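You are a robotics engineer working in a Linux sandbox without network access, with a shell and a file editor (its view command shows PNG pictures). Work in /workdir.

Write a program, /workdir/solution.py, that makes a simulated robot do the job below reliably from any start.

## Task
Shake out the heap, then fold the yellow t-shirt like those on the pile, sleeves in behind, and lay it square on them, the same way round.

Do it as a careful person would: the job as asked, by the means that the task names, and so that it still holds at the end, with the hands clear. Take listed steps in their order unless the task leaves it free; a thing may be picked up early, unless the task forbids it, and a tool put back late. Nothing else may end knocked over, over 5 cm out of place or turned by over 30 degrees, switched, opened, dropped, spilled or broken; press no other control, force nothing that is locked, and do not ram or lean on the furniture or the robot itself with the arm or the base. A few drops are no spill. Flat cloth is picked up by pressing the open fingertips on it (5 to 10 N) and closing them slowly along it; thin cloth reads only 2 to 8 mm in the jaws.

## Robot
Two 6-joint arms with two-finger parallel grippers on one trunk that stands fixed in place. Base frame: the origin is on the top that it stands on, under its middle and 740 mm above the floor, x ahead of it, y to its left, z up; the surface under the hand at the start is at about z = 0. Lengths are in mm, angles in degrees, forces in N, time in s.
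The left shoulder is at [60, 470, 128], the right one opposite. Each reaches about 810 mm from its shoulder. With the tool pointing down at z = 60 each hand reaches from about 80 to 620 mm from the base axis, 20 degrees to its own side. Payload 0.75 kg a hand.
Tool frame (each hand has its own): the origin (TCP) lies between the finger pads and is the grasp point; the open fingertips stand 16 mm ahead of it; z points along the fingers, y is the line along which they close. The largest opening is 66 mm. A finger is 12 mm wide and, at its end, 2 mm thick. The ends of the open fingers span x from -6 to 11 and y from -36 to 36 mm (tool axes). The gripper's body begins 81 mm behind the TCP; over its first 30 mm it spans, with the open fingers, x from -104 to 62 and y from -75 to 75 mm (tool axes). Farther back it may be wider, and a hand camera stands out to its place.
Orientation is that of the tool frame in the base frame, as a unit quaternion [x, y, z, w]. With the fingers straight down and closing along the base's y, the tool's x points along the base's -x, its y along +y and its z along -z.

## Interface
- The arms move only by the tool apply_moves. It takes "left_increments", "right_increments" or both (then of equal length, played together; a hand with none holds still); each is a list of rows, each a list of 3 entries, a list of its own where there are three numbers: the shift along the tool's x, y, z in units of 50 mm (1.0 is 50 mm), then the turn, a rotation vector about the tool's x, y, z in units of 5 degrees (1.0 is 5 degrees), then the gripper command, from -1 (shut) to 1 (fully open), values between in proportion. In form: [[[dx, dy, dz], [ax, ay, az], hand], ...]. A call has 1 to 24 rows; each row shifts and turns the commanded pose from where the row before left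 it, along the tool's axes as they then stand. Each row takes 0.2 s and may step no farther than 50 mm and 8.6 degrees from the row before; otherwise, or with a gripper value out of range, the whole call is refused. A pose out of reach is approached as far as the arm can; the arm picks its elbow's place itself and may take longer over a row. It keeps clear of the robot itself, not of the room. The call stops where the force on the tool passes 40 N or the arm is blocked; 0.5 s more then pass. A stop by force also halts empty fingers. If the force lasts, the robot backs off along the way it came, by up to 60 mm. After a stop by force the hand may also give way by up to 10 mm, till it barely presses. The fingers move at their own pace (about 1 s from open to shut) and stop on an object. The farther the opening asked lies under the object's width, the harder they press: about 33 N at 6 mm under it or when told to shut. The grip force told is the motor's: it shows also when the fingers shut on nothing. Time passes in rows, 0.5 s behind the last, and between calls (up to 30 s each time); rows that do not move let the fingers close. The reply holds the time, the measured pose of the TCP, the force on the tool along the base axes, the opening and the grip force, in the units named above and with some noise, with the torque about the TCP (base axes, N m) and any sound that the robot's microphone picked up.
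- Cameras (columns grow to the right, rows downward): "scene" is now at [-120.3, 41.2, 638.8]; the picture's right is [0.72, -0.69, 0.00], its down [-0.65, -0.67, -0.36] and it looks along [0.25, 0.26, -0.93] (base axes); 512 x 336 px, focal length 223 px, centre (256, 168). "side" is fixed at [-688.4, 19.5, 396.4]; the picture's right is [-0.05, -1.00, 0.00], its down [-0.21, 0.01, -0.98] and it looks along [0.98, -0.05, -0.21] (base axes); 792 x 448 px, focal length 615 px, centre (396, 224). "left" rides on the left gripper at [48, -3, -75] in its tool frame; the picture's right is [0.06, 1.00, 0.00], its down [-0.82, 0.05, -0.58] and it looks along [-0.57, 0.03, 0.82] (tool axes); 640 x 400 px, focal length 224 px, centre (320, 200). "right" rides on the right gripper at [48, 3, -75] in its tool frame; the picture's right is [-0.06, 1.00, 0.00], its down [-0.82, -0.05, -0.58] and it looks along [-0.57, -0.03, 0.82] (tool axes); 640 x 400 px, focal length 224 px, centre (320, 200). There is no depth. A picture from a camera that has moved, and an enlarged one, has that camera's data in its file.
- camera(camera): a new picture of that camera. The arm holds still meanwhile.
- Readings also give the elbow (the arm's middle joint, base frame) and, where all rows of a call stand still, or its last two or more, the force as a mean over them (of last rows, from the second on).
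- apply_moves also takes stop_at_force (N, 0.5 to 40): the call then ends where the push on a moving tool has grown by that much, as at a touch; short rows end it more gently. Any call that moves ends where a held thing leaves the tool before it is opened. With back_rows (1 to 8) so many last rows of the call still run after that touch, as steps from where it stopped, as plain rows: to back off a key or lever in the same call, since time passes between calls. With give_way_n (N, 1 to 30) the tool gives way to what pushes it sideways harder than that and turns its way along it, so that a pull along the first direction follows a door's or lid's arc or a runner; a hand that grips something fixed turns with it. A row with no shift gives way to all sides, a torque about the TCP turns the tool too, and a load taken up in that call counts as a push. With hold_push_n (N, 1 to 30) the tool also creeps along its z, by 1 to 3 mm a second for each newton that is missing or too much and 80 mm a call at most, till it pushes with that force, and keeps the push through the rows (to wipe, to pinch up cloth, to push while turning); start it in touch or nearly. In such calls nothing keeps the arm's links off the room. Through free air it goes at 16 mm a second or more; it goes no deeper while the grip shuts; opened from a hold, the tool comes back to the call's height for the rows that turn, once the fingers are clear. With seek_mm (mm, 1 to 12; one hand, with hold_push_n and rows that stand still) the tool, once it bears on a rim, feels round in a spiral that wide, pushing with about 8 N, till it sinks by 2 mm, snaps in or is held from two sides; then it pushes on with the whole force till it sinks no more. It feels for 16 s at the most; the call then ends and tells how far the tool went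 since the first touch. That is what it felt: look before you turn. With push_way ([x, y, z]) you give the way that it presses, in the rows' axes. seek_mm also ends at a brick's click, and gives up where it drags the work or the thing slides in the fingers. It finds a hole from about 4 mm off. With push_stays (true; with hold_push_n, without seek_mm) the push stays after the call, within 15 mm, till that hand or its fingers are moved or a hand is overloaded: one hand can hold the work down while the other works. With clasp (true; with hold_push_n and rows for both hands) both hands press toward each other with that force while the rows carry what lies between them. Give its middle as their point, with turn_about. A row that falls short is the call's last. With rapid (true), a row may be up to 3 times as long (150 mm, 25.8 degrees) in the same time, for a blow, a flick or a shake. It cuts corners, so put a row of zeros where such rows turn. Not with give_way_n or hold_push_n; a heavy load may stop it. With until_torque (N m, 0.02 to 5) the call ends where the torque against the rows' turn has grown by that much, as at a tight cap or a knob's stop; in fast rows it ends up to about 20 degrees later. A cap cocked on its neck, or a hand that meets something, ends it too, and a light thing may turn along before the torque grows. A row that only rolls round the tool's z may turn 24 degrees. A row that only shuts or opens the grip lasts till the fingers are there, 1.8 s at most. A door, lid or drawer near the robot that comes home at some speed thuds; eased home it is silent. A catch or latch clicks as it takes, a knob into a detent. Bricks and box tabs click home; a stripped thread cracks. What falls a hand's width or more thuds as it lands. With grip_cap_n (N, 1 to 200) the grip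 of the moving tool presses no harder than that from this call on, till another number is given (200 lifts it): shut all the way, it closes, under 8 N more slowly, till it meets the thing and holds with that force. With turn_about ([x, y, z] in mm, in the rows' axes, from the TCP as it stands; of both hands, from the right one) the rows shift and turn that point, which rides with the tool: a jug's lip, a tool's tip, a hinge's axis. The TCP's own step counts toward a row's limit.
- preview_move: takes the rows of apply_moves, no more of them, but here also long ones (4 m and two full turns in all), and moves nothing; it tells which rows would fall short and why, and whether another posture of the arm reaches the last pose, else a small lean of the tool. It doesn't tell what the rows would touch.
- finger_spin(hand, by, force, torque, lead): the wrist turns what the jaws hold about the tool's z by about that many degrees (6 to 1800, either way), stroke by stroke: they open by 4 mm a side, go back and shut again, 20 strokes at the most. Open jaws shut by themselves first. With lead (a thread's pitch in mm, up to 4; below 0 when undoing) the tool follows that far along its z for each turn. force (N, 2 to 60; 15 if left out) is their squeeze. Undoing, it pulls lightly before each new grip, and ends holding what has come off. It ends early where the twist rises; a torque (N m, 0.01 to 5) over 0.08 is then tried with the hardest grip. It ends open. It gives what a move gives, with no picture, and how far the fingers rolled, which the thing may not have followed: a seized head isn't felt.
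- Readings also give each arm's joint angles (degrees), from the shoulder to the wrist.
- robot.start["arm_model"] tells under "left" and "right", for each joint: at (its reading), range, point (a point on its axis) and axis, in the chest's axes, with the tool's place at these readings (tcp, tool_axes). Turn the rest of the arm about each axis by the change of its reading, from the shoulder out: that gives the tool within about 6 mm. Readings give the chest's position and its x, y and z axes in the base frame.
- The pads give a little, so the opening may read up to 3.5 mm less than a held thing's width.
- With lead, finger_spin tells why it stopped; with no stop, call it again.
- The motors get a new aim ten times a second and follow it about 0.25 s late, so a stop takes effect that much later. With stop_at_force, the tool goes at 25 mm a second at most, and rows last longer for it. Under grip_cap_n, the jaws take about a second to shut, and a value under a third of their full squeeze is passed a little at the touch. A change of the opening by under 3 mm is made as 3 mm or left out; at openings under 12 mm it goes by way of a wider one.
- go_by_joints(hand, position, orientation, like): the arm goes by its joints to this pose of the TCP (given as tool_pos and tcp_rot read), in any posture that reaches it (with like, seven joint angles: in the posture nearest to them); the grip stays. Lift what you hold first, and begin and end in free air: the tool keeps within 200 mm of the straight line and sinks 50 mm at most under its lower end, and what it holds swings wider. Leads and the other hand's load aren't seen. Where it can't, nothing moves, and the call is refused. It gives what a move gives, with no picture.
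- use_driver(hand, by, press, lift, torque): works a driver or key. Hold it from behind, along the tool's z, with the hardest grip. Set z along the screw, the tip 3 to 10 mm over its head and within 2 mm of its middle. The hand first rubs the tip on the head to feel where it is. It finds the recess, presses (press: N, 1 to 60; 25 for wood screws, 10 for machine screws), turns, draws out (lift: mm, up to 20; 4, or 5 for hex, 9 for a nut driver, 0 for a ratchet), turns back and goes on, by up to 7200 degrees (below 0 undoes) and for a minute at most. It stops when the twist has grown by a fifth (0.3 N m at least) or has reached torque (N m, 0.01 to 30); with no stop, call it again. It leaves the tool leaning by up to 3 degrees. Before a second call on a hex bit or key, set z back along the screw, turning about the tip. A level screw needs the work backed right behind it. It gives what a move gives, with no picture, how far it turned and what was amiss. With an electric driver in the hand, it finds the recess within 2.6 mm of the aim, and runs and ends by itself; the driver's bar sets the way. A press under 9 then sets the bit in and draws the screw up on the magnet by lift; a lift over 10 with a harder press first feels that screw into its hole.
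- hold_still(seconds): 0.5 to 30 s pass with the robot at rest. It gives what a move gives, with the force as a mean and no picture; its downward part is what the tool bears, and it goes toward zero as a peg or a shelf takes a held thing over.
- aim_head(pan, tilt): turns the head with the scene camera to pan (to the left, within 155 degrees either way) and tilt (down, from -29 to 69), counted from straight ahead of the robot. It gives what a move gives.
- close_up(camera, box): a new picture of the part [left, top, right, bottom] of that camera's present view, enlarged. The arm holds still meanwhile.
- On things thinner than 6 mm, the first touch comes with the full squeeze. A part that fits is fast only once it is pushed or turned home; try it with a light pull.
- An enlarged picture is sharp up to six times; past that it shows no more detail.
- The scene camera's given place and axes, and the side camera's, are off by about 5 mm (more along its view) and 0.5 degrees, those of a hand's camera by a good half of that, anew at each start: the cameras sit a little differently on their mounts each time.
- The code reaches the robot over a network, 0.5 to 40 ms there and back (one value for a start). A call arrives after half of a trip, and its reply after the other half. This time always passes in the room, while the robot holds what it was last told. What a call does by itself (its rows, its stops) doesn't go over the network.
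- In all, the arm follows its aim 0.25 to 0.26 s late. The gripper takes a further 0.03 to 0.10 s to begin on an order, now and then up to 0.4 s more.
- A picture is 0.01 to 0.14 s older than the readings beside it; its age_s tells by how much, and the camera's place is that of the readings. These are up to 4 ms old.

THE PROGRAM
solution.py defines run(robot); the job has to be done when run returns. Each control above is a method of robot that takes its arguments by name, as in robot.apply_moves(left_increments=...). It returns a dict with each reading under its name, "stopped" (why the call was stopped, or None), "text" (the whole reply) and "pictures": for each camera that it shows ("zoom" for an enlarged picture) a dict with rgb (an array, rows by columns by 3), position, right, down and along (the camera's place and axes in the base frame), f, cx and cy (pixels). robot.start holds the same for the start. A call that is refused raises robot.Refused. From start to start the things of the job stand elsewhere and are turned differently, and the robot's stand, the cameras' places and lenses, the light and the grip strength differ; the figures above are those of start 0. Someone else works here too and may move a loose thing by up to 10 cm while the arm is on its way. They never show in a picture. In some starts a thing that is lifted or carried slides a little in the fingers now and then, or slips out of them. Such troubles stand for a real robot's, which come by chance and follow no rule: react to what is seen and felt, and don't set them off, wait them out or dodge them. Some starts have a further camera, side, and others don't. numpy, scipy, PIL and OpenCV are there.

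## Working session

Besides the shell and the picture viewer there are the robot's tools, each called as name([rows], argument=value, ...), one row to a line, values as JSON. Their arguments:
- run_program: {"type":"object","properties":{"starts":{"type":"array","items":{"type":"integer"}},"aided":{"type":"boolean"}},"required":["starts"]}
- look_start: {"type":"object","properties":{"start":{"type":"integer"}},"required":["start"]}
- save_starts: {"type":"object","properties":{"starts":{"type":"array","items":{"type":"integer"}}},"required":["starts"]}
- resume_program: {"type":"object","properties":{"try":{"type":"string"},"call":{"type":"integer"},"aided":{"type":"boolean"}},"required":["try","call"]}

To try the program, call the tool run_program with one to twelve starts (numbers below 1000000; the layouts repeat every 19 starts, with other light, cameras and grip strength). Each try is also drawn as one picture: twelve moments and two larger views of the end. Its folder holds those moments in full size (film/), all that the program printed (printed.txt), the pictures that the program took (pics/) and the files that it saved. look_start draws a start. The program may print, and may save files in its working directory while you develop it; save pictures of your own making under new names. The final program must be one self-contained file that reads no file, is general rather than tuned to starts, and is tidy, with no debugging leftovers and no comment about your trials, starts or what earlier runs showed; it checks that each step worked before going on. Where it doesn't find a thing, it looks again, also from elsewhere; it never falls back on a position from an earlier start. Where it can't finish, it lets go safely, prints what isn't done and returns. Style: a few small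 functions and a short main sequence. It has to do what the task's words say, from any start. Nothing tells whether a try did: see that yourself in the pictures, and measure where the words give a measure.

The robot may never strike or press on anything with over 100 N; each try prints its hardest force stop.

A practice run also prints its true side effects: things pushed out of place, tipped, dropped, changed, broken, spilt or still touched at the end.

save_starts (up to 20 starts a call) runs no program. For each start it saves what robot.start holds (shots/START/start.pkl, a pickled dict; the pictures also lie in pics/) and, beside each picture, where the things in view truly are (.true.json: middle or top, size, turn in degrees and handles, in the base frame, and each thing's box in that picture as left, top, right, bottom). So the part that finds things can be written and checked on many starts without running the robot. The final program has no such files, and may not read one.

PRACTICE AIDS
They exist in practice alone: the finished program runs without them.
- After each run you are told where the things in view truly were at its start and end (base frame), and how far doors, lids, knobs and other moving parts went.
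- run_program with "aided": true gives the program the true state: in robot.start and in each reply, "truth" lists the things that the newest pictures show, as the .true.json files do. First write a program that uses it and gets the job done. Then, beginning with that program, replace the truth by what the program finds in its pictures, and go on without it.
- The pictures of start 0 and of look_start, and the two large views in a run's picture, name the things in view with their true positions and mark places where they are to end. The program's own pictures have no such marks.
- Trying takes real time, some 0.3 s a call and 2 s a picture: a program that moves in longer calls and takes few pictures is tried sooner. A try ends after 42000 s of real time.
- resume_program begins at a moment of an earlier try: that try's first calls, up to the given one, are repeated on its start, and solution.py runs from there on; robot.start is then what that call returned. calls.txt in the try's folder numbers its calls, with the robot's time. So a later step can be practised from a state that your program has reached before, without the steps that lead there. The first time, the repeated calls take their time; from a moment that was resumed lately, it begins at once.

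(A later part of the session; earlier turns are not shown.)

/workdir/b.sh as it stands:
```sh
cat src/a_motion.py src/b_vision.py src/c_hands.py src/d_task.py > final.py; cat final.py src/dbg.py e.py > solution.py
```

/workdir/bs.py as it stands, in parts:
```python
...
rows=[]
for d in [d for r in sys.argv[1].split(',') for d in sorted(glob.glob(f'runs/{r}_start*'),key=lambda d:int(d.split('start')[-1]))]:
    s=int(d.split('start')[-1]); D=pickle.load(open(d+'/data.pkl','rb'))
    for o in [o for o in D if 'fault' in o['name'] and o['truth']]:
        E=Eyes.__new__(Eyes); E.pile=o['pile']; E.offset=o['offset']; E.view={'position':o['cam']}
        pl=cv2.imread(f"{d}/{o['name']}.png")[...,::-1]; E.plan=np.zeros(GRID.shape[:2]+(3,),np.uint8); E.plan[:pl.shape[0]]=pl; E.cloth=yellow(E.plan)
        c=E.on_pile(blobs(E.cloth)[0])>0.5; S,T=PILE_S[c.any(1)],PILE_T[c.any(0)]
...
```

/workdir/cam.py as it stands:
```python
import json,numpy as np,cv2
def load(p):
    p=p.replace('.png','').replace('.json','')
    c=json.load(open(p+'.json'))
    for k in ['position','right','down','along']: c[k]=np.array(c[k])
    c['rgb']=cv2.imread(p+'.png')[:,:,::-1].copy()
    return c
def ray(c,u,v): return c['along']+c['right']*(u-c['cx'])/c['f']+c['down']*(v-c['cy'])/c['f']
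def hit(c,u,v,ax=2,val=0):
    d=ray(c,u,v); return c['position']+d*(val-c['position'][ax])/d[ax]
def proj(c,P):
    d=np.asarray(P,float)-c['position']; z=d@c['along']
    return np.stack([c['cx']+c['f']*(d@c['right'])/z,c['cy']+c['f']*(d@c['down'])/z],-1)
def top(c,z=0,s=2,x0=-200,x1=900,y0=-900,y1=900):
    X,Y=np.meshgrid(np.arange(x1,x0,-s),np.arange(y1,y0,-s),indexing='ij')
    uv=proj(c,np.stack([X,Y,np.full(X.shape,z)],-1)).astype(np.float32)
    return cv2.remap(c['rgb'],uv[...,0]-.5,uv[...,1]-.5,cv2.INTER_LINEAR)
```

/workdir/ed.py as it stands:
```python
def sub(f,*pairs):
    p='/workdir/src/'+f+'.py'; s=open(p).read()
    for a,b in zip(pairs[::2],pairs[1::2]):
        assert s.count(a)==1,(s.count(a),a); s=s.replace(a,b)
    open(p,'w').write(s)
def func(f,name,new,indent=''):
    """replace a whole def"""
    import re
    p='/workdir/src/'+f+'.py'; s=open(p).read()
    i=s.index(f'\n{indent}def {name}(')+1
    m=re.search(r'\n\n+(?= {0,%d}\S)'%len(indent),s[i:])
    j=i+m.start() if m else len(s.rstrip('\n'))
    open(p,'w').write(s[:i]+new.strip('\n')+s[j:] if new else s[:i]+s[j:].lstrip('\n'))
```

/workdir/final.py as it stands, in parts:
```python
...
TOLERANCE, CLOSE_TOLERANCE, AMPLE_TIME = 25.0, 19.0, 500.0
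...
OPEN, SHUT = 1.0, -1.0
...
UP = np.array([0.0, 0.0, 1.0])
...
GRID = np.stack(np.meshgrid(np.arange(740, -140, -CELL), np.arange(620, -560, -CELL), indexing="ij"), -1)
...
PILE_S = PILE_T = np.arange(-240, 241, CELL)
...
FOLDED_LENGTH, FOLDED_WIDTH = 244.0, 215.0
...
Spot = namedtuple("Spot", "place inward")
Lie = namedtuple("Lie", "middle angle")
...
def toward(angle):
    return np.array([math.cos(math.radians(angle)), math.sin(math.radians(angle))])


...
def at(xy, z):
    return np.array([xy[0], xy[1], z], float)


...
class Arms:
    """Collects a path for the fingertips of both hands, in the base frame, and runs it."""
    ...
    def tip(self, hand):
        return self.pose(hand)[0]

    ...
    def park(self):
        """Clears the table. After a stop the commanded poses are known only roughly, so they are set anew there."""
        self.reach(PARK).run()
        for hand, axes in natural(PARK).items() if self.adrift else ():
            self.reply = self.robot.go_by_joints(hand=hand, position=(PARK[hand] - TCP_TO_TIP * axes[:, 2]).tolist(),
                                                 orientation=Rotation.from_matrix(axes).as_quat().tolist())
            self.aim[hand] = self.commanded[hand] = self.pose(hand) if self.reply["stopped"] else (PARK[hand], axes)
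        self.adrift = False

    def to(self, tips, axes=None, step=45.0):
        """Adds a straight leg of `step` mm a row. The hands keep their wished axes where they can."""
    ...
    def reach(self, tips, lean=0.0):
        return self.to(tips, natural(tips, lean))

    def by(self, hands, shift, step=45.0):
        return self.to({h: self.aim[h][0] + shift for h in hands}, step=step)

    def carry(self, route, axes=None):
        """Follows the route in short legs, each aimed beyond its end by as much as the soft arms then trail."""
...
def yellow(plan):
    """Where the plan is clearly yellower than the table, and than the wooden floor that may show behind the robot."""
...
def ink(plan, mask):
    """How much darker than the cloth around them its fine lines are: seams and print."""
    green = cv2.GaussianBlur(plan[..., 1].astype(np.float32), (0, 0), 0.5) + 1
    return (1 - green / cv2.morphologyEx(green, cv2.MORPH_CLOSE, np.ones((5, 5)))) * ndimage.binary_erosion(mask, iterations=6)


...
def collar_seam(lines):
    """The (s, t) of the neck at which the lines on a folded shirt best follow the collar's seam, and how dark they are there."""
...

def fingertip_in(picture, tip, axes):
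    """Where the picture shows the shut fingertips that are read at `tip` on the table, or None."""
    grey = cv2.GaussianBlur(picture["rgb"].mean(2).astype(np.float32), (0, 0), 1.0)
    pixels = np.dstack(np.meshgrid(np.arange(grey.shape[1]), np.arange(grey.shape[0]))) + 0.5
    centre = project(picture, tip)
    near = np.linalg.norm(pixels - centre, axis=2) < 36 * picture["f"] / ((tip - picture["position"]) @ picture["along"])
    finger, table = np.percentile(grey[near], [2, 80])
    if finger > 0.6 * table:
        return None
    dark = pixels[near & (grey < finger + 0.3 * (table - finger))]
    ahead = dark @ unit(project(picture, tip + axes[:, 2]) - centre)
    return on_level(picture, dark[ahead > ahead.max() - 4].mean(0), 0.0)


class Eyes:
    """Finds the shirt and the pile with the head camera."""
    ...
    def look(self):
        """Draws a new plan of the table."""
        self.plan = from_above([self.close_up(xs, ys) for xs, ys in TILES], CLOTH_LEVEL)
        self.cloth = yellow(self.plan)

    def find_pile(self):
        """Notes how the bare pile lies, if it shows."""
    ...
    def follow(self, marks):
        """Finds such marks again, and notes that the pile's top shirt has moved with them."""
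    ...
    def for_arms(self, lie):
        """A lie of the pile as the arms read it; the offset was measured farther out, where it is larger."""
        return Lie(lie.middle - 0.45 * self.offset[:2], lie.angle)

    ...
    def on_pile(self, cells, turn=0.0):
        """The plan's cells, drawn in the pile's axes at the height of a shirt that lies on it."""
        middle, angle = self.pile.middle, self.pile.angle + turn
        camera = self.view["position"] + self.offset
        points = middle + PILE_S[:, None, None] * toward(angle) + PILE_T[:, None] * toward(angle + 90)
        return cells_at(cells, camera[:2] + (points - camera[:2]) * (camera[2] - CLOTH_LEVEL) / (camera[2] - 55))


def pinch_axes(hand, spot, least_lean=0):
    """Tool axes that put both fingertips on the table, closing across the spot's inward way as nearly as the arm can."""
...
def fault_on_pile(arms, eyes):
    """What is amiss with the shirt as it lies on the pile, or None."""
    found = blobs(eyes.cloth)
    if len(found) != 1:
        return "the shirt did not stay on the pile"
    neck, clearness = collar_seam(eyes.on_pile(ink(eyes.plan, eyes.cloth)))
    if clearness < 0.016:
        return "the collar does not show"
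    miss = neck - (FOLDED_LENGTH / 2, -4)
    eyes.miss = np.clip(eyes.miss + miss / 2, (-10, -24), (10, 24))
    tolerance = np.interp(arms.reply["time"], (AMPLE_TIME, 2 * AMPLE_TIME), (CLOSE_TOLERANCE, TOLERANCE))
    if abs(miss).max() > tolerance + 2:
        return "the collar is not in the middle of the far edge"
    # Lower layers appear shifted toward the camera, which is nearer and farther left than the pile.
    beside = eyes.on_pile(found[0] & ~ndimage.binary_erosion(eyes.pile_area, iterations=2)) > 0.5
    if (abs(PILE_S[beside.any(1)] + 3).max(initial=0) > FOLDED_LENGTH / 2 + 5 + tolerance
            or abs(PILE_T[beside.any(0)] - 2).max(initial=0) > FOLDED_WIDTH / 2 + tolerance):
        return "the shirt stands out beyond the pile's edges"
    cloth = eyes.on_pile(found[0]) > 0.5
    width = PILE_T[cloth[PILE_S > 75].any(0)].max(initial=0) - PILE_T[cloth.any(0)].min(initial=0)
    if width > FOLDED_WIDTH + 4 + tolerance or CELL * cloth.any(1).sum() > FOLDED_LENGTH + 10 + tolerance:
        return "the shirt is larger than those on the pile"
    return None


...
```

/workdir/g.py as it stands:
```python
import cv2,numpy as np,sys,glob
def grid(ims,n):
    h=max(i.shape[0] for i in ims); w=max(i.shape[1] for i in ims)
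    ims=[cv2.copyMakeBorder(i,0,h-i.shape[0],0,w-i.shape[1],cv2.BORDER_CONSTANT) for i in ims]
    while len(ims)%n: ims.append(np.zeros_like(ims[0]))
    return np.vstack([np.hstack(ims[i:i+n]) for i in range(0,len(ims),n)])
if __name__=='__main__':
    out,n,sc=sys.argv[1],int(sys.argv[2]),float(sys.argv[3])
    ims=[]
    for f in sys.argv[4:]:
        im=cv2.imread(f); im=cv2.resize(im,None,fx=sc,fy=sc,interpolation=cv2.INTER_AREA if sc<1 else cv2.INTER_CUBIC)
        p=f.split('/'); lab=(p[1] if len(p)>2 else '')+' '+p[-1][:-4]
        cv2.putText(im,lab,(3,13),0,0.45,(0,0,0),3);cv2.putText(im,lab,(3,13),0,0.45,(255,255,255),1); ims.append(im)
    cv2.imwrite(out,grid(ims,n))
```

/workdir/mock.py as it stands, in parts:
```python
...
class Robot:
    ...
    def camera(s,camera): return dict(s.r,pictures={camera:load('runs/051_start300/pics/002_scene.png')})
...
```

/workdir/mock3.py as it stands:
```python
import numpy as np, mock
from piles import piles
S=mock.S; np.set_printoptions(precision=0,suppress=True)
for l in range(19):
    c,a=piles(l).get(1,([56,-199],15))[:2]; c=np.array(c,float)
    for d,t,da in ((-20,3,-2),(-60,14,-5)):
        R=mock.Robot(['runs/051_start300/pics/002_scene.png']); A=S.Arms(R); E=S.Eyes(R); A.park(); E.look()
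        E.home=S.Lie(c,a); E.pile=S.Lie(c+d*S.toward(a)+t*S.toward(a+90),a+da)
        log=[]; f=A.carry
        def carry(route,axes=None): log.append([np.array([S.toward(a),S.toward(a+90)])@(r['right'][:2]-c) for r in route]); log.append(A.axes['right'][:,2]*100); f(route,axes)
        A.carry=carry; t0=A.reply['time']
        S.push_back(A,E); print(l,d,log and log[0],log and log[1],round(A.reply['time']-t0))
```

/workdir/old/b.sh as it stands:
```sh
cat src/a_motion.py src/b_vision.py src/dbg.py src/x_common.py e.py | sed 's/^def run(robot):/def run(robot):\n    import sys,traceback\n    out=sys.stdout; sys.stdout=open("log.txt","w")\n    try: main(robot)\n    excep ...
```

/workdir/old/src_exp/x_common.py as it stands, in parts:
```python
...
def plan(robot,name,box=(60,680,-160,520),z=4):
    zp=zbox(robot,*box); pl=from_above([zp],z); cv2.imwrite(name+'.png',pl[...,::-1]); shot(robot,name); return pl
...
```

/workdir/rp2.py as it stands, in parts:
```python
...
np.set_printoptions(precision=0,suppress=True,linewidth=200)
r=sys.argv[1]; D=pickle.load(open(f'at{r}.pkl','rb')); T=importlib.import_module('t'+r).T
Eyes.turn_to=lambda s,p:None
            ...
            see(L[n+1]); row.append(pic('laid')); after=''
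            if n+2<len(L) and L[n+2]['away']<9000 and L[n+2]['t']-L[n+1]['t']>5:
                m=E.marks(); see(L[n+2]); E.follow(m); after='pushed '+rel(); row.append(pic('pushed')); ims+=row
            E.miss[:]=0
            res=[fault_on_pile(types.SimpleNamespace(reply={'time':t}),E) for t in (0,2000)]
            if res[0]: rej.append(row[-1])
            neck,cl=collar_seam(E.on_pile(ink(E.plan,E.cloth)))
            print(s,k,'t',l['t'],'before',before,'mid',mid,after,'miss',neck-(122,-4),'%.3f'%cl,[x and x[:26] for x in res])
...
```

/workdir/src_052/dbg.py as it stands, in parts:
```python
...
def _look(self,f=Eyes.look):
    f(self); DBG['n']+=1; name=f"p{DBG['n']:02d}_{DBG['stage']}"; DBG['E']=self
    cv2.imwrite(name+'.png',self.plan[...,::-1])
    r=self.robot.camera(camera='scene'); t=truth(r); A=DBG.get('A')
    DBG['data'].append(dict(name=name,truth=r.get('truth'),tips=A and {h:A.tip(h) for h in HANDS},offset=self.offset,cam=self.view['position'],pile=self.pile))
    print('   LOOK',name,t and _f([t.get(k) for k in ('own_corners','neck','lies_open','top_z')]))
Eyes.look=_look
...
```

```bash
cd /workdir; python3 - <<'EOF'
from ed import *
func('d_task','push_back','''
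def push_back(arms, eyes):
    """If the pile's top shirt has been dragged, pushes it back to its place, with what lies on it.

    The fingers go along the line through its middle, so that it slides without turning."""
    middle, way, left = eyes.for_arms(eyes.pile).middle, toward(eyes.home.angle), toward(eyes.home.angle + 90)
    back = eyes.home.middle - eyes.pile.middle
    if back @ way < 15:
        return
    line = way + np.clip((back @ left) / (back @ way), -0.4, 0.4) * left
    start, edge, goal = (middle + (shift - FOLDED_LENGTH / 2 - 11) * line for shift in (-40, 0, back @ way))
    axes = pinch_axes("right", Spot(start, way))
    if axes is None:
        return
    marks = eyes.marks()
    arms.grip["right"] = OPEN
    arms.reach({"right": at(middle, 190)}).to({"right": at(start, 150)}, {"right": axes}).to({"right": at(start, 50)}).run()
    arms.carry([{"right": at(place, 33)} for place in (start, edge, goal)])
    arms.by(["right"], at(-30 * way, 0)).by(["right"], 130 * UP).reach({"right": at(middle, 190)}).park()
    eyes.look()
    eyes.follow(marks)
''')
EOF
sh b.sh; cat > e3.py <<'EOF'


def run(robot):
    np.set_printoptions(precision=0,suppress=True)
    A,E=Arms(robot),Eyes(robot); E.offset=np.array(OFF+(0,),float)
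    E.home=Lie(np.array(HOME[:2],float),HOME[2]); F=np.array([toward(HOME[2]),toward(HOME[2]+90)])
    E.pile=Lie(E.home.middle+np.array(MID[:2])@F,HOME[2]+MID[2])
    def tr(tag):
        r=robot.camera(camera='scene')
        print(tag,'tip',F@(A.tip('right')[:2]-E.home.middle),round(A.tip('right')[2]),[(t['name'][0],F@(np.array(t['centre'][:2])-E.home.middle),t.get('yaw') and t['yaw']+90-HOME[2]) for t in r['truth'] if 't-shirt' in t['name']])
    A.park(); E.look(); tr('before')
    f=Arms.send
    def send(s,p):
        r=f(s,p)
        if s.tip('right')[2]<70: tr('.')
        return r
    Arms.send=send
    push_back(A,E); tr('after'); print('believed',F@(E.pile.middle-E.home.middle),E.pile.angle-HOME[2])
OFF,HOME,MID=(-4,-1),(135,-215,-7),(-59,15,-3)
EOF
cat final.py e3.py > solution.py
```

```text
(no output)
```

resume_program(try="052_start320", call=97, aided=true)

```text
start 320: the program ran to its end; ended at 149 s after 32 calls; force stops 0; side effects: none; picture: runs/053_start320/film.png
truly, at the start (base frame, mm): yellow t-shirt middle [121.0, 148.0, 36.0], its own corners (two of the hem, then the upper outer ends) [[194.0, 144.0, 3.0], [109.0, 127.0, 20.0], [105.0, 249.0, 1.0], [175.0, 71.0, 1.0]], the middle of its top edge [29.0, 196.0, 3.0], 17% lying open; folded yellow t-shirt middle [135.0, -215.0, 31.0], turned -97.0 degrees; folded yellow t-shirt middle [144.0, -218.0, 10.0], turned -99.0 degrees
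truly, at the end (base frame, mm): yellow t-shirt middle [131.0, -195.0, 56.0], its own corners (two of the hem, then the upper outer ends) [[231.0, -198.0, 49.0], [235.0, -228.0, 46.0], [178.0, -157.0, 59.0], [165.0, -222.0, 57.0]], the middle of its top edge [270.0, -202.0, 49.0], 28% lying open; folded yellow t-shirt middle [152.0, -219.0, 10.0], turned -99.0 degrees; folded yellow t-shirt middle [133.0, -203.0, 31.0], turned -95.0 degrees
before tip [ 217. -160.] 184 [('y', array([-67.,  22.]), None), ('f', array([ 9., -2.]), -2.0), ('f', array([-64.,  13.]), -4.0)]
. tip [-229.   62.] 51 [('y', array([-67.,  22.]), None), ('f', array([-64.,  13.]), -4.0), ('f', array([ 9., -2.]), -2.0)]
. tip [-231.   60.] 32 [('y', array([-67.,  22.]), None), ('f', array([-64.,  13.]), -4.0), ('f', array([ 9., -2.]), -2.0)]
. tip [-211.   50.] 21 [('y', array([-67.,  22.]), None), ('f', array([-64.,  13.]), -4.0), ('f', array([ 9., -2.]), -2.0)]
. tip [-192.   51.] 33 [('y', array([-62.,  22.]), None), ('f', array([-59.,  13.]), -4.0), ('f', array([10., -3.]), -2.0)]
. tip [-163.   41.] 35 [('y', array([-37.,  21.]), None), ('f', array([-34.,  13.]), 0.0), ('f', array([12., -3.]), -2.0)]
. tip [-132.   36.] 35 [('y', array([-6., 19.]), None), ('f', array([-3., 12.]), 2.0), ('f', array([17., -2.]), -2.0)]
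after tip [ 209. -161.] 181 [('y', array([-6., 19.]), None), ('f', array([17., -2.]), -2.0), ('f', array([-3., 12.]), 2.0)]
believed [ 1. 12.] 3
```

```bash
cd /workdir; python3 - <<'EOF'
from ed import *
sub('d_task','''    back = eyes.home.middle - eyes.pile.middle
''','''    back = eyes.home.middle - eyes.pile.middle - FOLDED_LENGTH / 2 * (way - toward(eyes.pile.angle))
''','-0.4, 0.4) * left','-0.35, 0.35) * left')
EOF
sh b.sh; cat final.py e3.py > solution.py
```

```text
(no output)
```

resume_program(try="052_start320", call=97, aided=true)

```text
start 320: the program ran to its end; ended at 149 s after 32 calls; force stops 0; side effects: none; picture: runs/054_start320/film.png
truly, at the start (base frame, mm): yellow t-shirt middle [121.0, 148.0, 36.0], its own corners (two of the hem, then the upper outer ends) [[194.0, 144.0, 3.0], [109.0, 127.0, 20.0], [105.0, 249.0, 1.0], [175.0, 71.0, 1.0]], the middle of its top edge [29.0, 196.0, 3.0], 17% lying open; folded yellow t-shirt middle [135.0, -215.0, 31.0], turned -97.0 degrees; folded yellow t-shirt middle [144.0, -218.0, 10.0], turned -99.0 degrees
truly, at the end (base frame, mm): yellow t-shirt middle [128.0, -198.0, 56.0], its own corners (two of the hem, then the upper outer ends) [[228.0, -198.0, 49.0], [234.0, -228.0, 46.0], [174.0, -159.0, 59.0], [163.0, -224.0, 57.0]], the middle of its top edge [267.0, -201.0, 49.0], 28% lying open; folded yellow t-shirt middle [156.0, -220.0, 10.0], turned -98.0 degrees; folded yellow t-shirt middle [130.0, -206.0, 31.0], turned -94.0 degrees
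before tip [ 218. -160.] 183 [('y', array([-67.,  22.]), None), ('f', array([ 9., -2.]), -2.0), ('f', array([-64.,  13.]), -4.0)]
. tip [-229.   78.] 51 [('y', array([-67.,  22.]), None), ('f', array([-64.,  13.]), -4.0), ('f', array([ 9., -2.]), -2.0)]
. tip [-230.   77.] 33 [('y', array([-67.,  22.]), None), ('f', array([-64.,  13.]), -4.0), ('f', array([ 9., -2.]), -2.0)]
. tip [-211.   64.] 20 [('y', array([-67.,  22.]), None), ('f', array([-64.,  13.]), -4.0), ('f', array([ 9., -2.]), -2.0)]
. tip [-192.   64.] 34 [('y', array([-65.,  22.]), None), ('f', array([-62.,  14.]), -4.0), ('f', array([10., -3.]), -2.0)]
. tip [-162.   51.] 35 [('y', array([-38.,  19.]), None), ('f', array([-36.,  11.]), 1.0), ('f', array([11., -3.]), -2.0)]
. tip [-133.   43.] 36 [('y', array([-9., 16.]), None), ('f', array([-6.,  8.]), 3.0), ('f', array([21., -2.]), -1.0)]
after tip [ 210. -160.] 182 [('y', array([-9., 16.]), None), ('f', array([21., -2.]), -1.0), ('f', array([-6.,  8.]), 3.0)]
believed [-0.  9.] 4
```

```bash
cd /workdir; python3 - <<'EOF'
import cv2,glob,numpy as np
from g import grid
from cam import load,proj
ims=[]
for r,s,c in (('052',320,(135,-195)),('051',304,(79,-243)),('051',302,(180,-240)),('052',321,(165,-237)),('052',319,(191,-219)),('052',313,(167,-227))):
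    fs=sorted(glob.glob(f'runs/{r}_start{s}/pics/*_zoom.png'),key=lambda f:int(f.split('/')[-1].split('_')[0]))
    im=cv2.imread(f'runs/{r}_start{s}/film.png')[600:,640:]
    ims.append(im)
cv2.imwrite('v/a.png',grid(ims,2))
EOF
```

```text
(no output)
```

View /workdir/v/a.png

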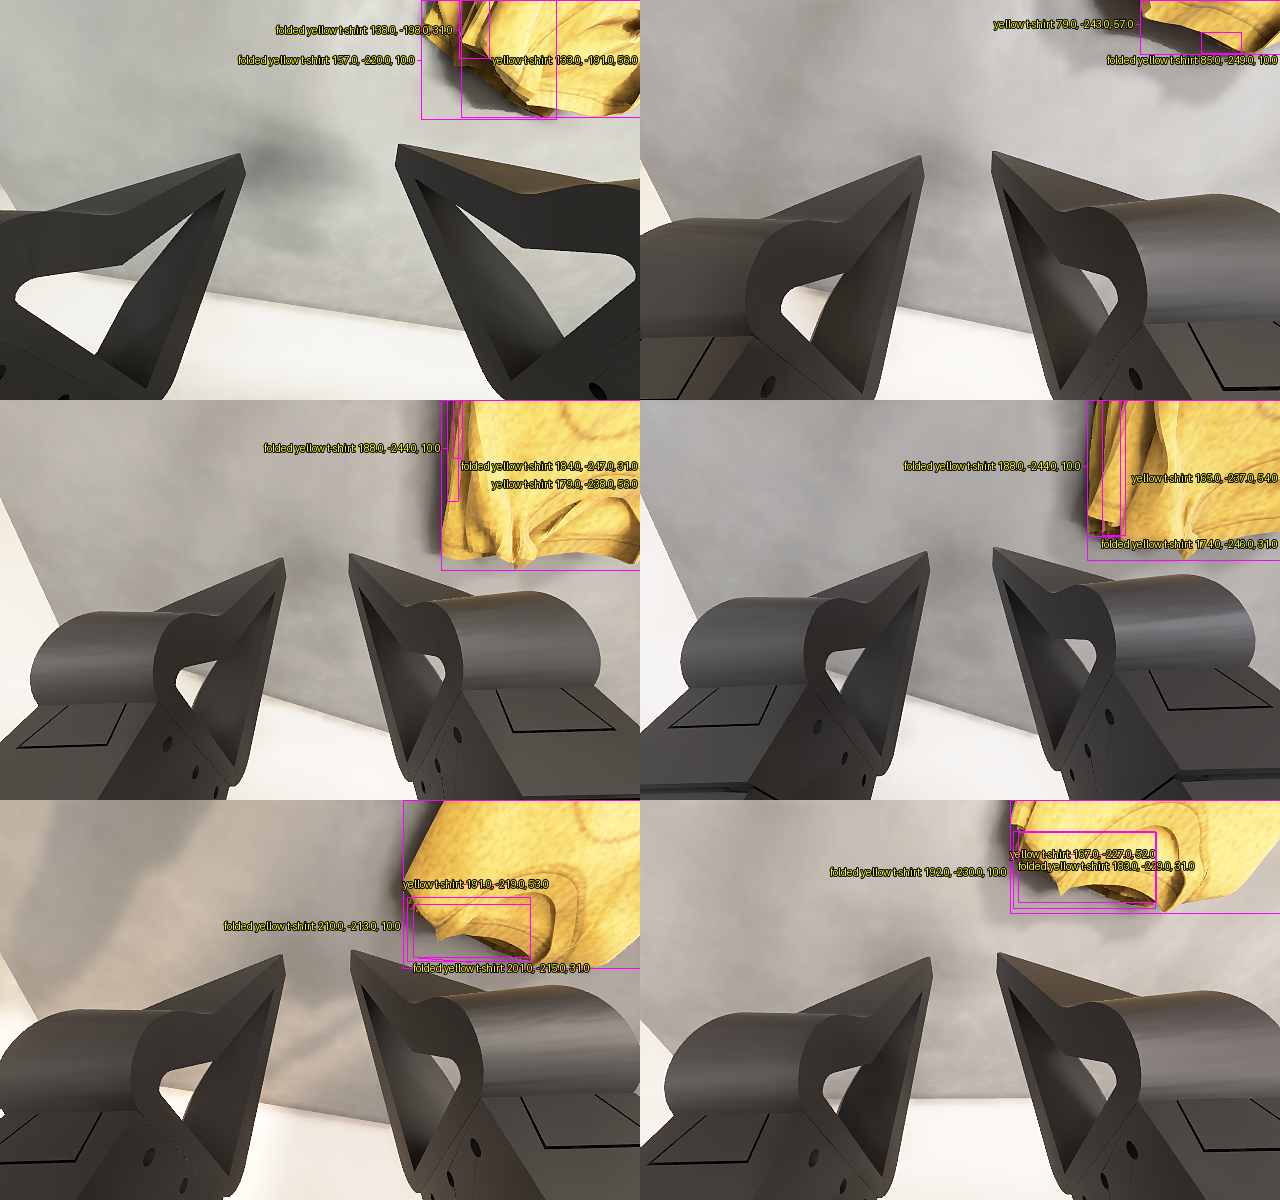

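```bash
cd /workdir; cat > sm.py <<'EOF'
import sys,pickle,importlib,glob
from final import *
from g import grid
Eyes.turn_to=lambda s,p:None
items=[]
def rough(E):
    g=cv2.morphologyEx(cv2.GaussianBlur(E.plan[...,1].astype(np.float32),(0,0),.5)+1,cv2.MORPH_CLOSE,np.ones((5,5)))
    g=np.log(E.on_pile(g)+1)
    b=cv2.GaussianBlur(g,(0,0),1.5)-cv2.GaussianBlur(g,(0,0),4)
    return b
for r in ('051','052'):
  D=pickle.load(open(f'at{r}.pkl','rb')); T=importlib.import_module('t'+r).T
  for s in D:
    L=D[s]['looks']; off=D[s]['off']; E=Eyes(None); E.view={'position':L[0]['cam']}; E.offset=at(off,0)
    def see(l):
        E.plan=ndimage.shift(l['plan'],(-off[0]/2,-off[1]/2,0),order=1); E.cloth=yellow(E.plan)
    k=0
    for n,l in enumerate(L):
        if l['away']<9000 and L[n-1]['away']>=9000 and l['t']>60:
            k+=1; see(L[n-1]); E.find_pile(); E.pile_play=45.; see(l); E.follow(E.pile_marks); see(L[n+1])
            neck,cl=collar_seam(E.on_pile(ink(E.plan,E.cloth)))
            b=rough(E); m=np.ix_((PILE_S>neck[0]-165)&(PILE_S<neck[0]-25),abs(PILE_T-neck[1]*.6)<70)
            v=100*b[m].std()
            im=np.dstack([E.on_pile(E.plan[...,c]) for c in (2,1,0)])[::-1,::-1][45:-45,50:-50].astype(np.uint8).copy()
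            im=cv2.resize(im,None,fx=1.15,fy=1.15,interpolation=cv2.INTER_CUBIC)
            cv2.putText(im,f'{s}#{k} {v:.2f} {cl*1000:.0f}',(3,12),0,.42,(160,0,160),1); items.append((v,im))
items.sort(key=lambda i:-i[0])
cv2.imwrite('v/a.png',grid([i[1] for i in items],9))
EOF
python3 sm.py
```

```text
(no output)
```

View /workdir/v/a.png

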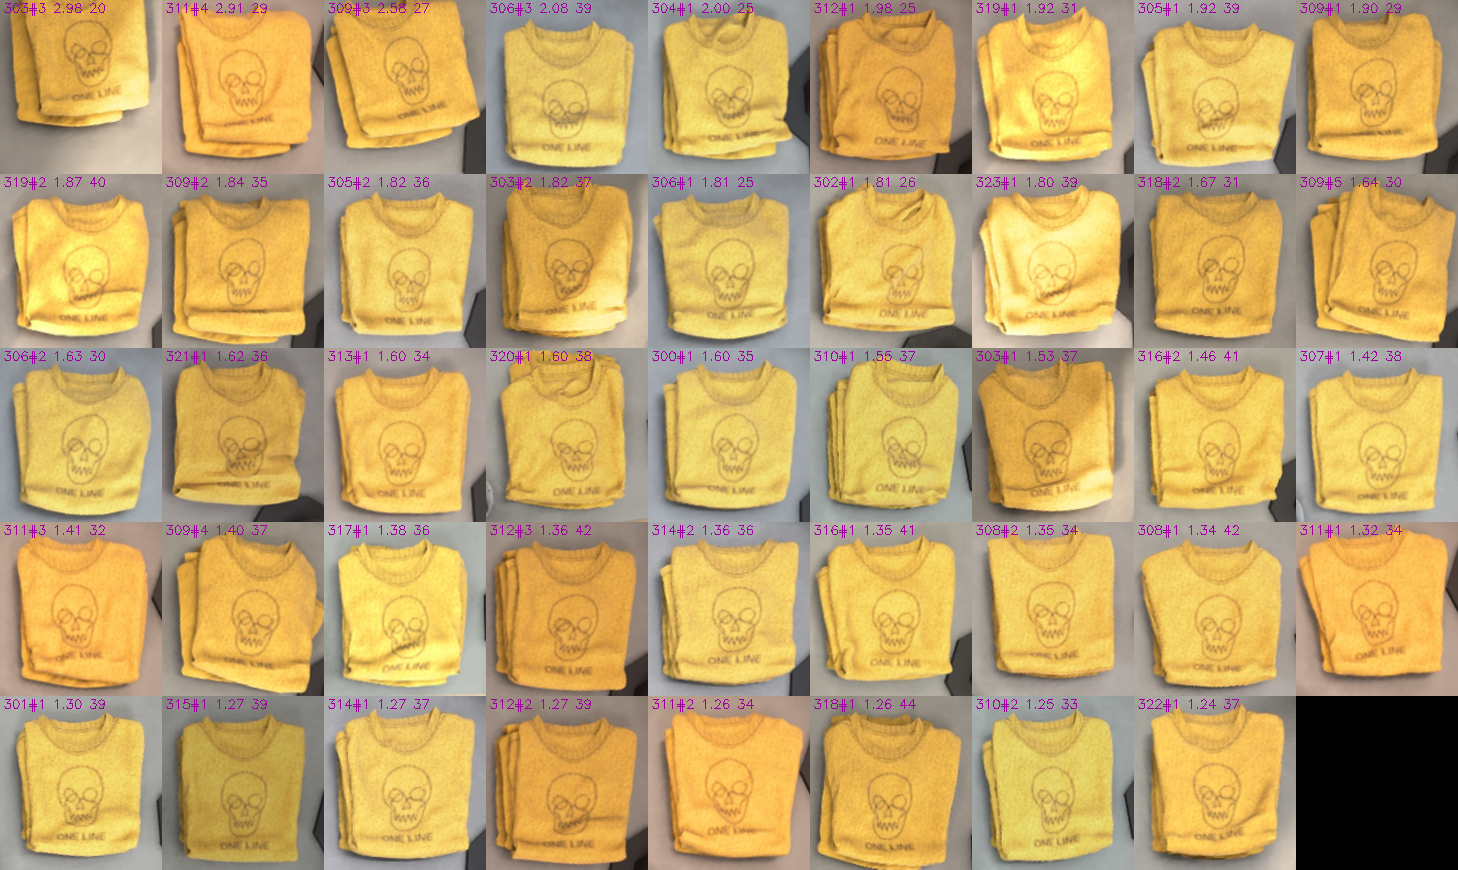

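```bash
cd /workdir; python3 - <<'EOF'
s=open('sm.py').read()
s=s.replace('''            b=rough(E); m=np.ix_((PILE_S>neck[0]-165)&(PILE_S<neck[0]-25),abs(PILE_T-neck[1]*.6)<70)
            v=100*b[m].std()
''','''            if n+2<len(L) and L[n+2]['away']<9000 and L[n+2]['t']-L[n+1]['t']>5:
                mk=E.marks(); see(L[n+2]); E.follow(mk); neck,cl=collar_seam(E.on_pile(ink(E.plan,E.cloth)))
            g=cv2.GaussianBlur(np.log(E.on_pile(E.plan[...,1])+1),(0,0),1.2)
            m=np.ix_(abs(PILE_S-neck[0]+30)<13,abs(PILE_T-neck[1])<33)
            v=100*np.gradient(g,axis=1)[m].std()
''').replace('''            cv2.putText''','''            px=lambda s,t:(int((140-t)/2*1.15),int((150-s)/2*1.15)); cv2.rectangle(im,px(neck[0]-17,neck[1]+33),px(neck[0]-43,neck[1]-33),(255,0,0),1)
            cv2.putText''')
open('sm.py','w').write(s)
EOF
python3 sm.py
```

```text
(no output)
```

View /workdir/v/a.png

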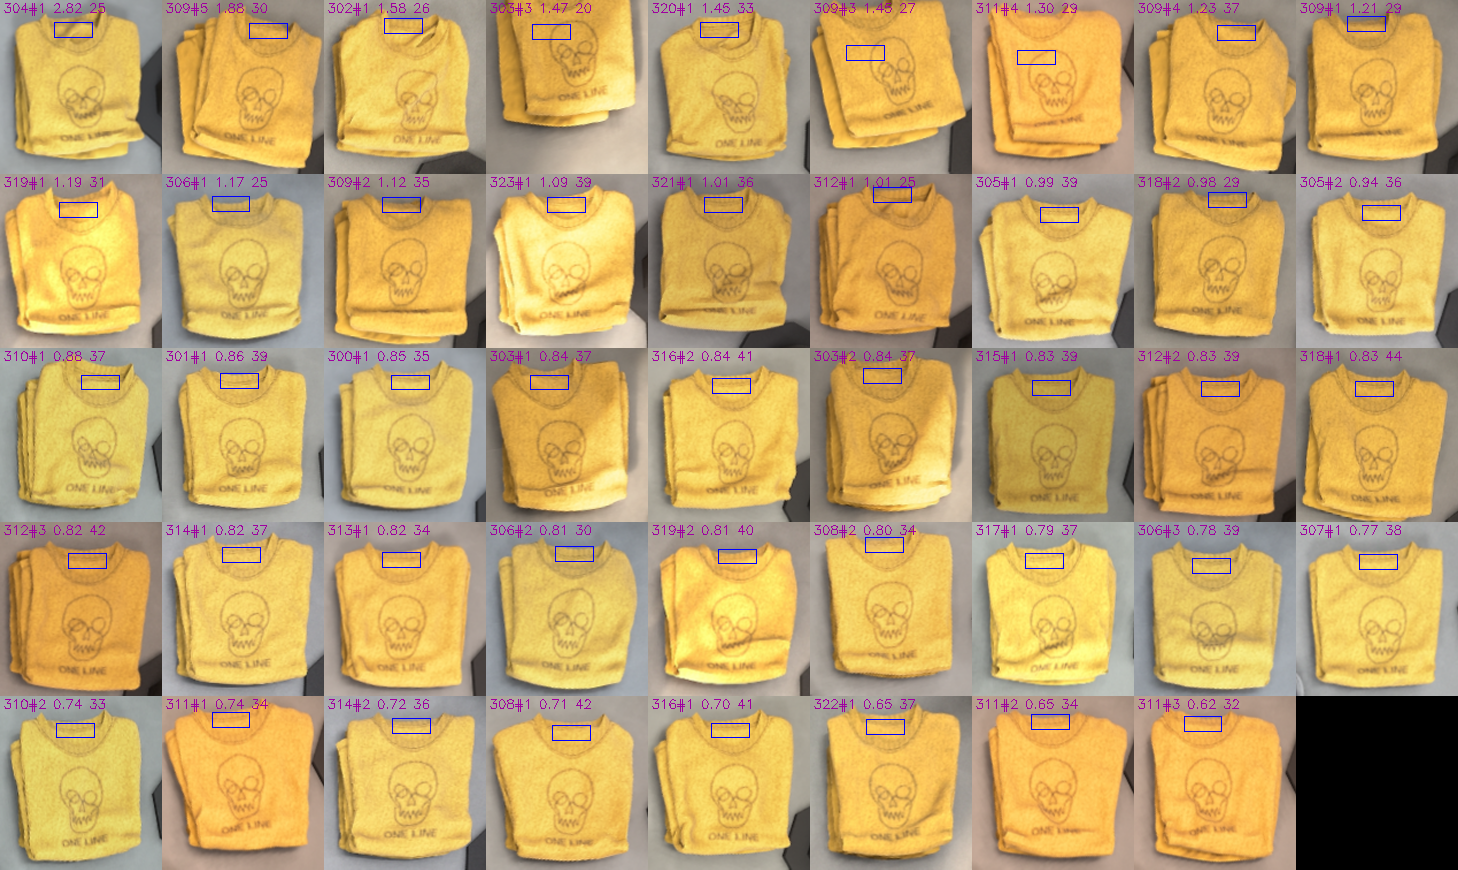

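```bash
cd /workdir; python3 - <<'EOF'
s=open('sm.py').read()
s=s.replace("            im=np.dstack","            keep.append((f'{s}#{k}',E.on_pile(E.plan[...,1]),neck))\n            im=np.dstack").replace("items=[]","items=[]; keep=[]")+"pickle.dump(keep,open('sm.pkl','wb'))\n"
open('sm.py','w').write(s)
EOF
python3 sm.py; python3 - <<'EOF'
import pickle,itertools
from final import *
K=pickle.load(open('sm.pkl','rb')); bad={'304#1','302#1','320#1','312#1'}; skip={'303#3','309#3','311#4','309#5','309#4'}
res=[]
for sig,c,h,w in itertools.product((1.2,1.6,2.2),(26,30,34,38,42),(9,13,17),(21,27,33,39)):
    v={}
    for n,g,neck in K:
        if n in skip: continue
        g=cv2.GaussianBlur(np.log(g+1),(0,0),sig); m=np.ix_(abs(PILE_S-neck[0]+c)<h,abs(PILE_T-neck[1])<w)
        v[n]=100*np.gradient(g,axis=1)[m].std()
    b=sorted(v[n] for n in bad); g=sorted((v[n],n) for n in v if n not in bad)
    res.append((b[1]/g[-2][0],sig,c,h,w,np.round(b,2),[(round(float(a),2),n) for a,n in g[-4:]],round(float(g[len(g)//2][0]),2)))
for r in sorted(res,key=lambda r:-r[0])[:8]: print(*r)
EOF
```

```text
1.8281059 1.2 42 17 27 [1.46 1.93 2.   2.26] [(0.98, '306#1'), (1.01, '309#2'), (1.06, '323#1'), (1.13, '319#1')] 0.77
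1.7695748 1.2 42 17 21 [1.5  1.79 1.94 2.46] [(0.89, '305#1'), (0.94, '309#2'), (1.01, '323#1'), (1.1, '319#1')] 0.68
1.7652874 1.6 42 17 27 [1.12 1.56 1.57 1.85] [(0.75, '306#1'), (0.81, '309#2'), (0.88, '323#1'), (0.91, '319#1')] 0.58
1.7267383 1.6 42 17 21 [1.14 1.43 1.56 2.  ] [(0.69, '305#1'), (0.72, '309#2'), (0.83, '323#1'), (0.88, '319#1')] 0.5
1.6258459 1.6 42 17 33 [1.18 1.47 1.69 1.84] [(0.87, '309#2'), (0.88, '323#1'), (0.9, '306#1'), (1.09, '319#1')] 0.64
1.6091545 1.2 42 13 27 [1.53 1.84 1.95 2.2 ] [(1.0, '306#1'), (1.02, '309#2'), (1.14, '323#1'), (1.17, '319#1')] 0.78
1.592356 1.6 42 13 21 [1.22 1.42 1.56 1.89] [(0.7, '303#1'), (0.73, '305#1'), (0.89, '319#1'), (0.9, '323#1')] 0.52
1.591637 1.2 42 9 21 [1.62 1.68 1.85 2.16] [(0.93, '309#2'), (0.96, '305#1'), (1.06, '319#1'), (1.08, '323#1')] 0.69
```

```bash
cd /workdir; python3 - <<'EOF'
from ed import *
sub('b_vision','''def fingertip_in(''','''def creases(green, neck):
    """How strongly lengthwise creases show in the neck opening, where a shirt that is bunched up buckles first."""
    slopes = np.gradient(cv2.GaussianBlur(np.log(green + 1), (0, 0), 1.2), axis=1)
    return slopes[np.ix_(abs(PILE_S - neck[0] + 42) < 17, abs(PILE_T - neck[1]) < 27)].std()


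def fingertip_in(''')
sub('d_task','''        return "the collar is not in the middle of the far edge"
''','''        return "the collar is not in the middle of the far edge"
    if creases(eyes.on_pile(eyes.plan[..., 1]), neck) > 0.0135 * tolerance / CLOSE_TOLERANCE:
        return "the shirt is not smooth"
''')
EOF
sh b.sh; cat > sm2.py <<'EOF'
import sys,pickle,glob
from final import *
from g import grid
Eyes.turn_to=lambda s,p:None
items=[]
for d in sorted(sum((glob.glob(f'runs/{r}_start*') for r in ('039','046','049','050')),[])):
    try: D=pickle.load(open(d+'/data.pkl','rb'))
    except Exception: continue
    for o in D:
        if 'fault' not in o['name'] or not o['truth']: continue
        E=Eyes(None); E.view={'position':o['cam']}; E.offset=o['offset']; E.pile=Lie(*o['pile'])
        p=cv2.imread(f"{d}/{o['name']}.png")[...,::-1]; E.plan=np.zeros(GRID.shape[:2]+(3,),np.uint8); E.plan[:len(p)]=p; E.cloth=yellow(E.plan)
        neck,cl=collar_seam(E.on_pile(ink(E.plan,E.cloth))); v=100*creases(E.on_pile(E.plan[...,1]),neck)
        t=[t for t in o['truth'] if t['name']=='yellow t-shirt'][0]; h=np.array(t['own_corners'])
        im=np.dstack([E.on_pile(E.plan[...,c]) for c in (2,1,0)])[::-1,::-1][45:-45,50:-50].astype(np.uint8).copy()
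        im=cv2.resize(im,None,fx=1.15,fy=1.15,interpolation=cv2.INTER_CUBIC)
        cv2.putText(im,f'{d[-3:]} {v:.2f} z{t["top_z"]:.0f} h{np.linalg.norm(h[0]-h[1]):.0f}',(3,12),0,.42,(160,0,160),1); items.append((v,im))
items.sort(key=lambda i:-i[0]); print(np.round([i[0] for i in items],2))
cv2.imwrite('v/a.png',grid([i[1] for i in items[:27]],9))
EOF
python3 sm2.py; python3 g.py v/b.png 3 0.9 runs/050_start229/x2[5-9]_scene.png runs/050_start229/x30_scene.png
```

```text
[2.25 2.03 1.69 1.55 1.38 1.37 1.36 1.35 1.27 1.1  1.09 1.03 1.03 1.02
 1.   0.99 0.98 0.97 0.97 0.95 0.95 0.93 0.9  0.89 0.84 0.84 0.83 0.83
 0.82 0.81 0.8  0.79 0.79 0.79 0.79 0.79 0.79 0.78 0.77 0.76 0.76 0.76
 0.75 0.74 0.74 0.73 0.73 0.72 0.72 0.71 0.71 0.71 0.7  0.68 0.65 0.64
 0.63]
```

View /workdir/v/a.png

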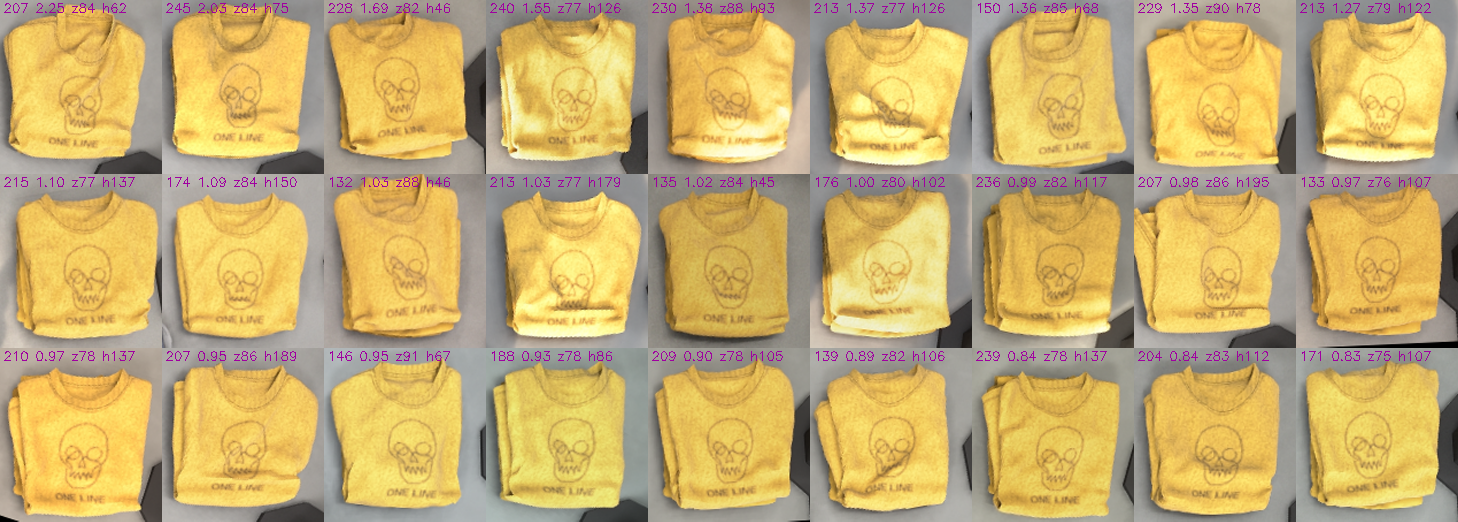

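View /workdir/v/b.png

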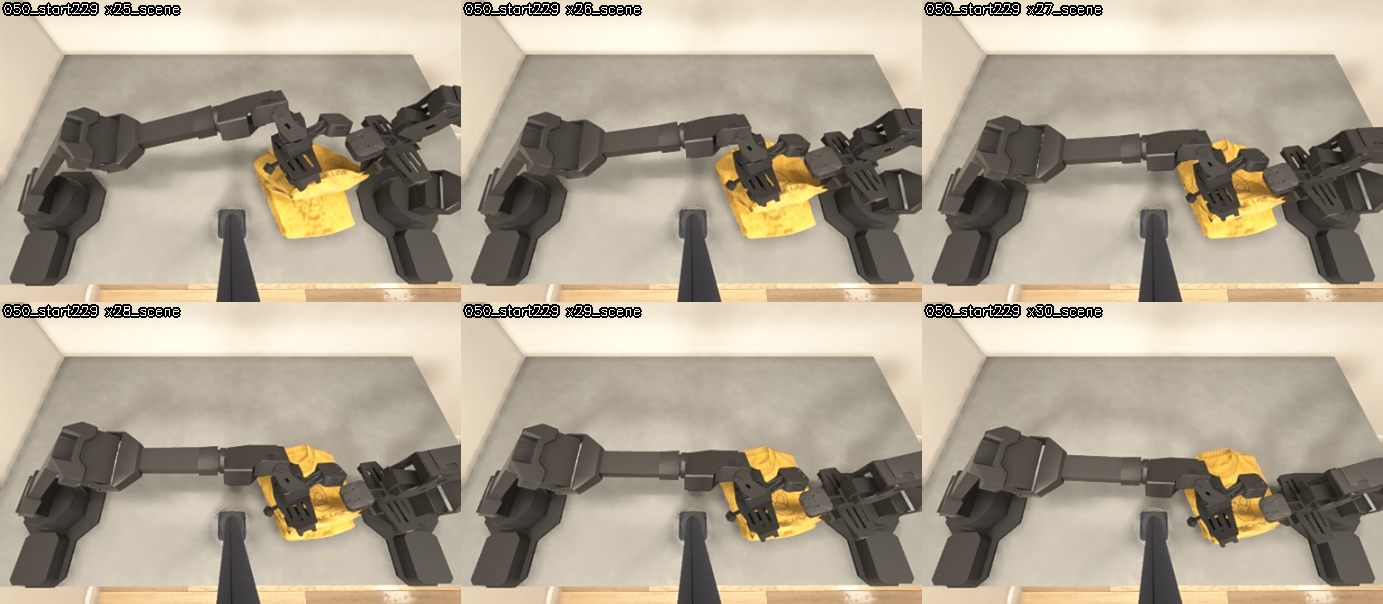

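```bash
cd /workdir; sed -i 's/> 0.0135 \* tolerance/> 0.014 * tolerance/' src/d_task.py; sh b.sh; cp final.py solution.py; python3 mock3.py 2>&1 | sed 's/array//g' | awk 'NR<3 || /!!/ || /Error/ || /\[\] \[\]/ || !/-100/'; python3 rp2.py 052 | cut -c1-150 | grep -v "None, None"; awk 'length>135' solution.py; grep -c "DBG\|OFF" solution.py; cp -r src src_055
```

```text
0 -20 [([-193.,   64.]), ([-153.,   50.]), ([-133.,   43.])] [  -0.    0. -100.] 14
0 -60 [([-233.,   75.]), ([-193.,   61.]), ([-133.,   40.])] [  -0.    0. -100.] 15
2 -60 [] [] 0
4 -20 [([-193.,   64.]), ([-153.,   50.]), ([-133.,   43.])] [ 26.   3. -97.] 15
4 -60 [([-233.,   75.]), ([-193.,   61.]), ([-133.,   40.])] [ 33.  -8. -94.] 16
7 -20 [] [] 0
7 -60 [([-233.,   75.]), ([-193.,   61.]), ([-133.,   40.])] [ 34.  -4. -94.] 17
18 -60 [([-233.,   75.]), ([-193.,   61.]), ([-133.,   40.])] [-17.   3. -98.] 15
312 1 t 293.5 before [0. 0.]0 mid [0. 0.]0  miss [22  0] 0.025 ['the collar is not in the m', 'the shirt is not smooth']
312 2 t 713.1 before [0. 0.]0 mid [0. 0.]0  miss [-14  -6] 0.039 ['the shirt is larger than t', None]
312 3 t 866.8 before [0. 0.]0 mid [0. 0.]0  miss [-10  -8] 0.042 ['the shirt is larger than t', None]
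314 1 t 171.5 before [0. 0.]0 mid [0. 0.]0  miss [0 6] 0.037 ['the shirt is larger than t', None]
316 1 t 113.2 before [0. 0.]0 mid [0. 0.]0  miss [-2  0] 0.041 ['the shirt stands out beyon', None]
318 1 t 220.8 before [0. 0.]0 mid [-28.   5.]-3 pushed [6. 8.]7 miss [-14   8] 0.044 ['the shirt stands out beyon', None]
319 1 t 124.7 before [0. 0.]0 mid [0. 0.]0  miss [-4  8] 0.031 ['the shirt stands out beyon', None]
320 1 t 118.1 before [0. 0.]0 mid [-59.  15.]-3 pushed [ 3. 16.]8 miss [ 6 20] 0.033 ['the shirt is not smooth', None]
0
```

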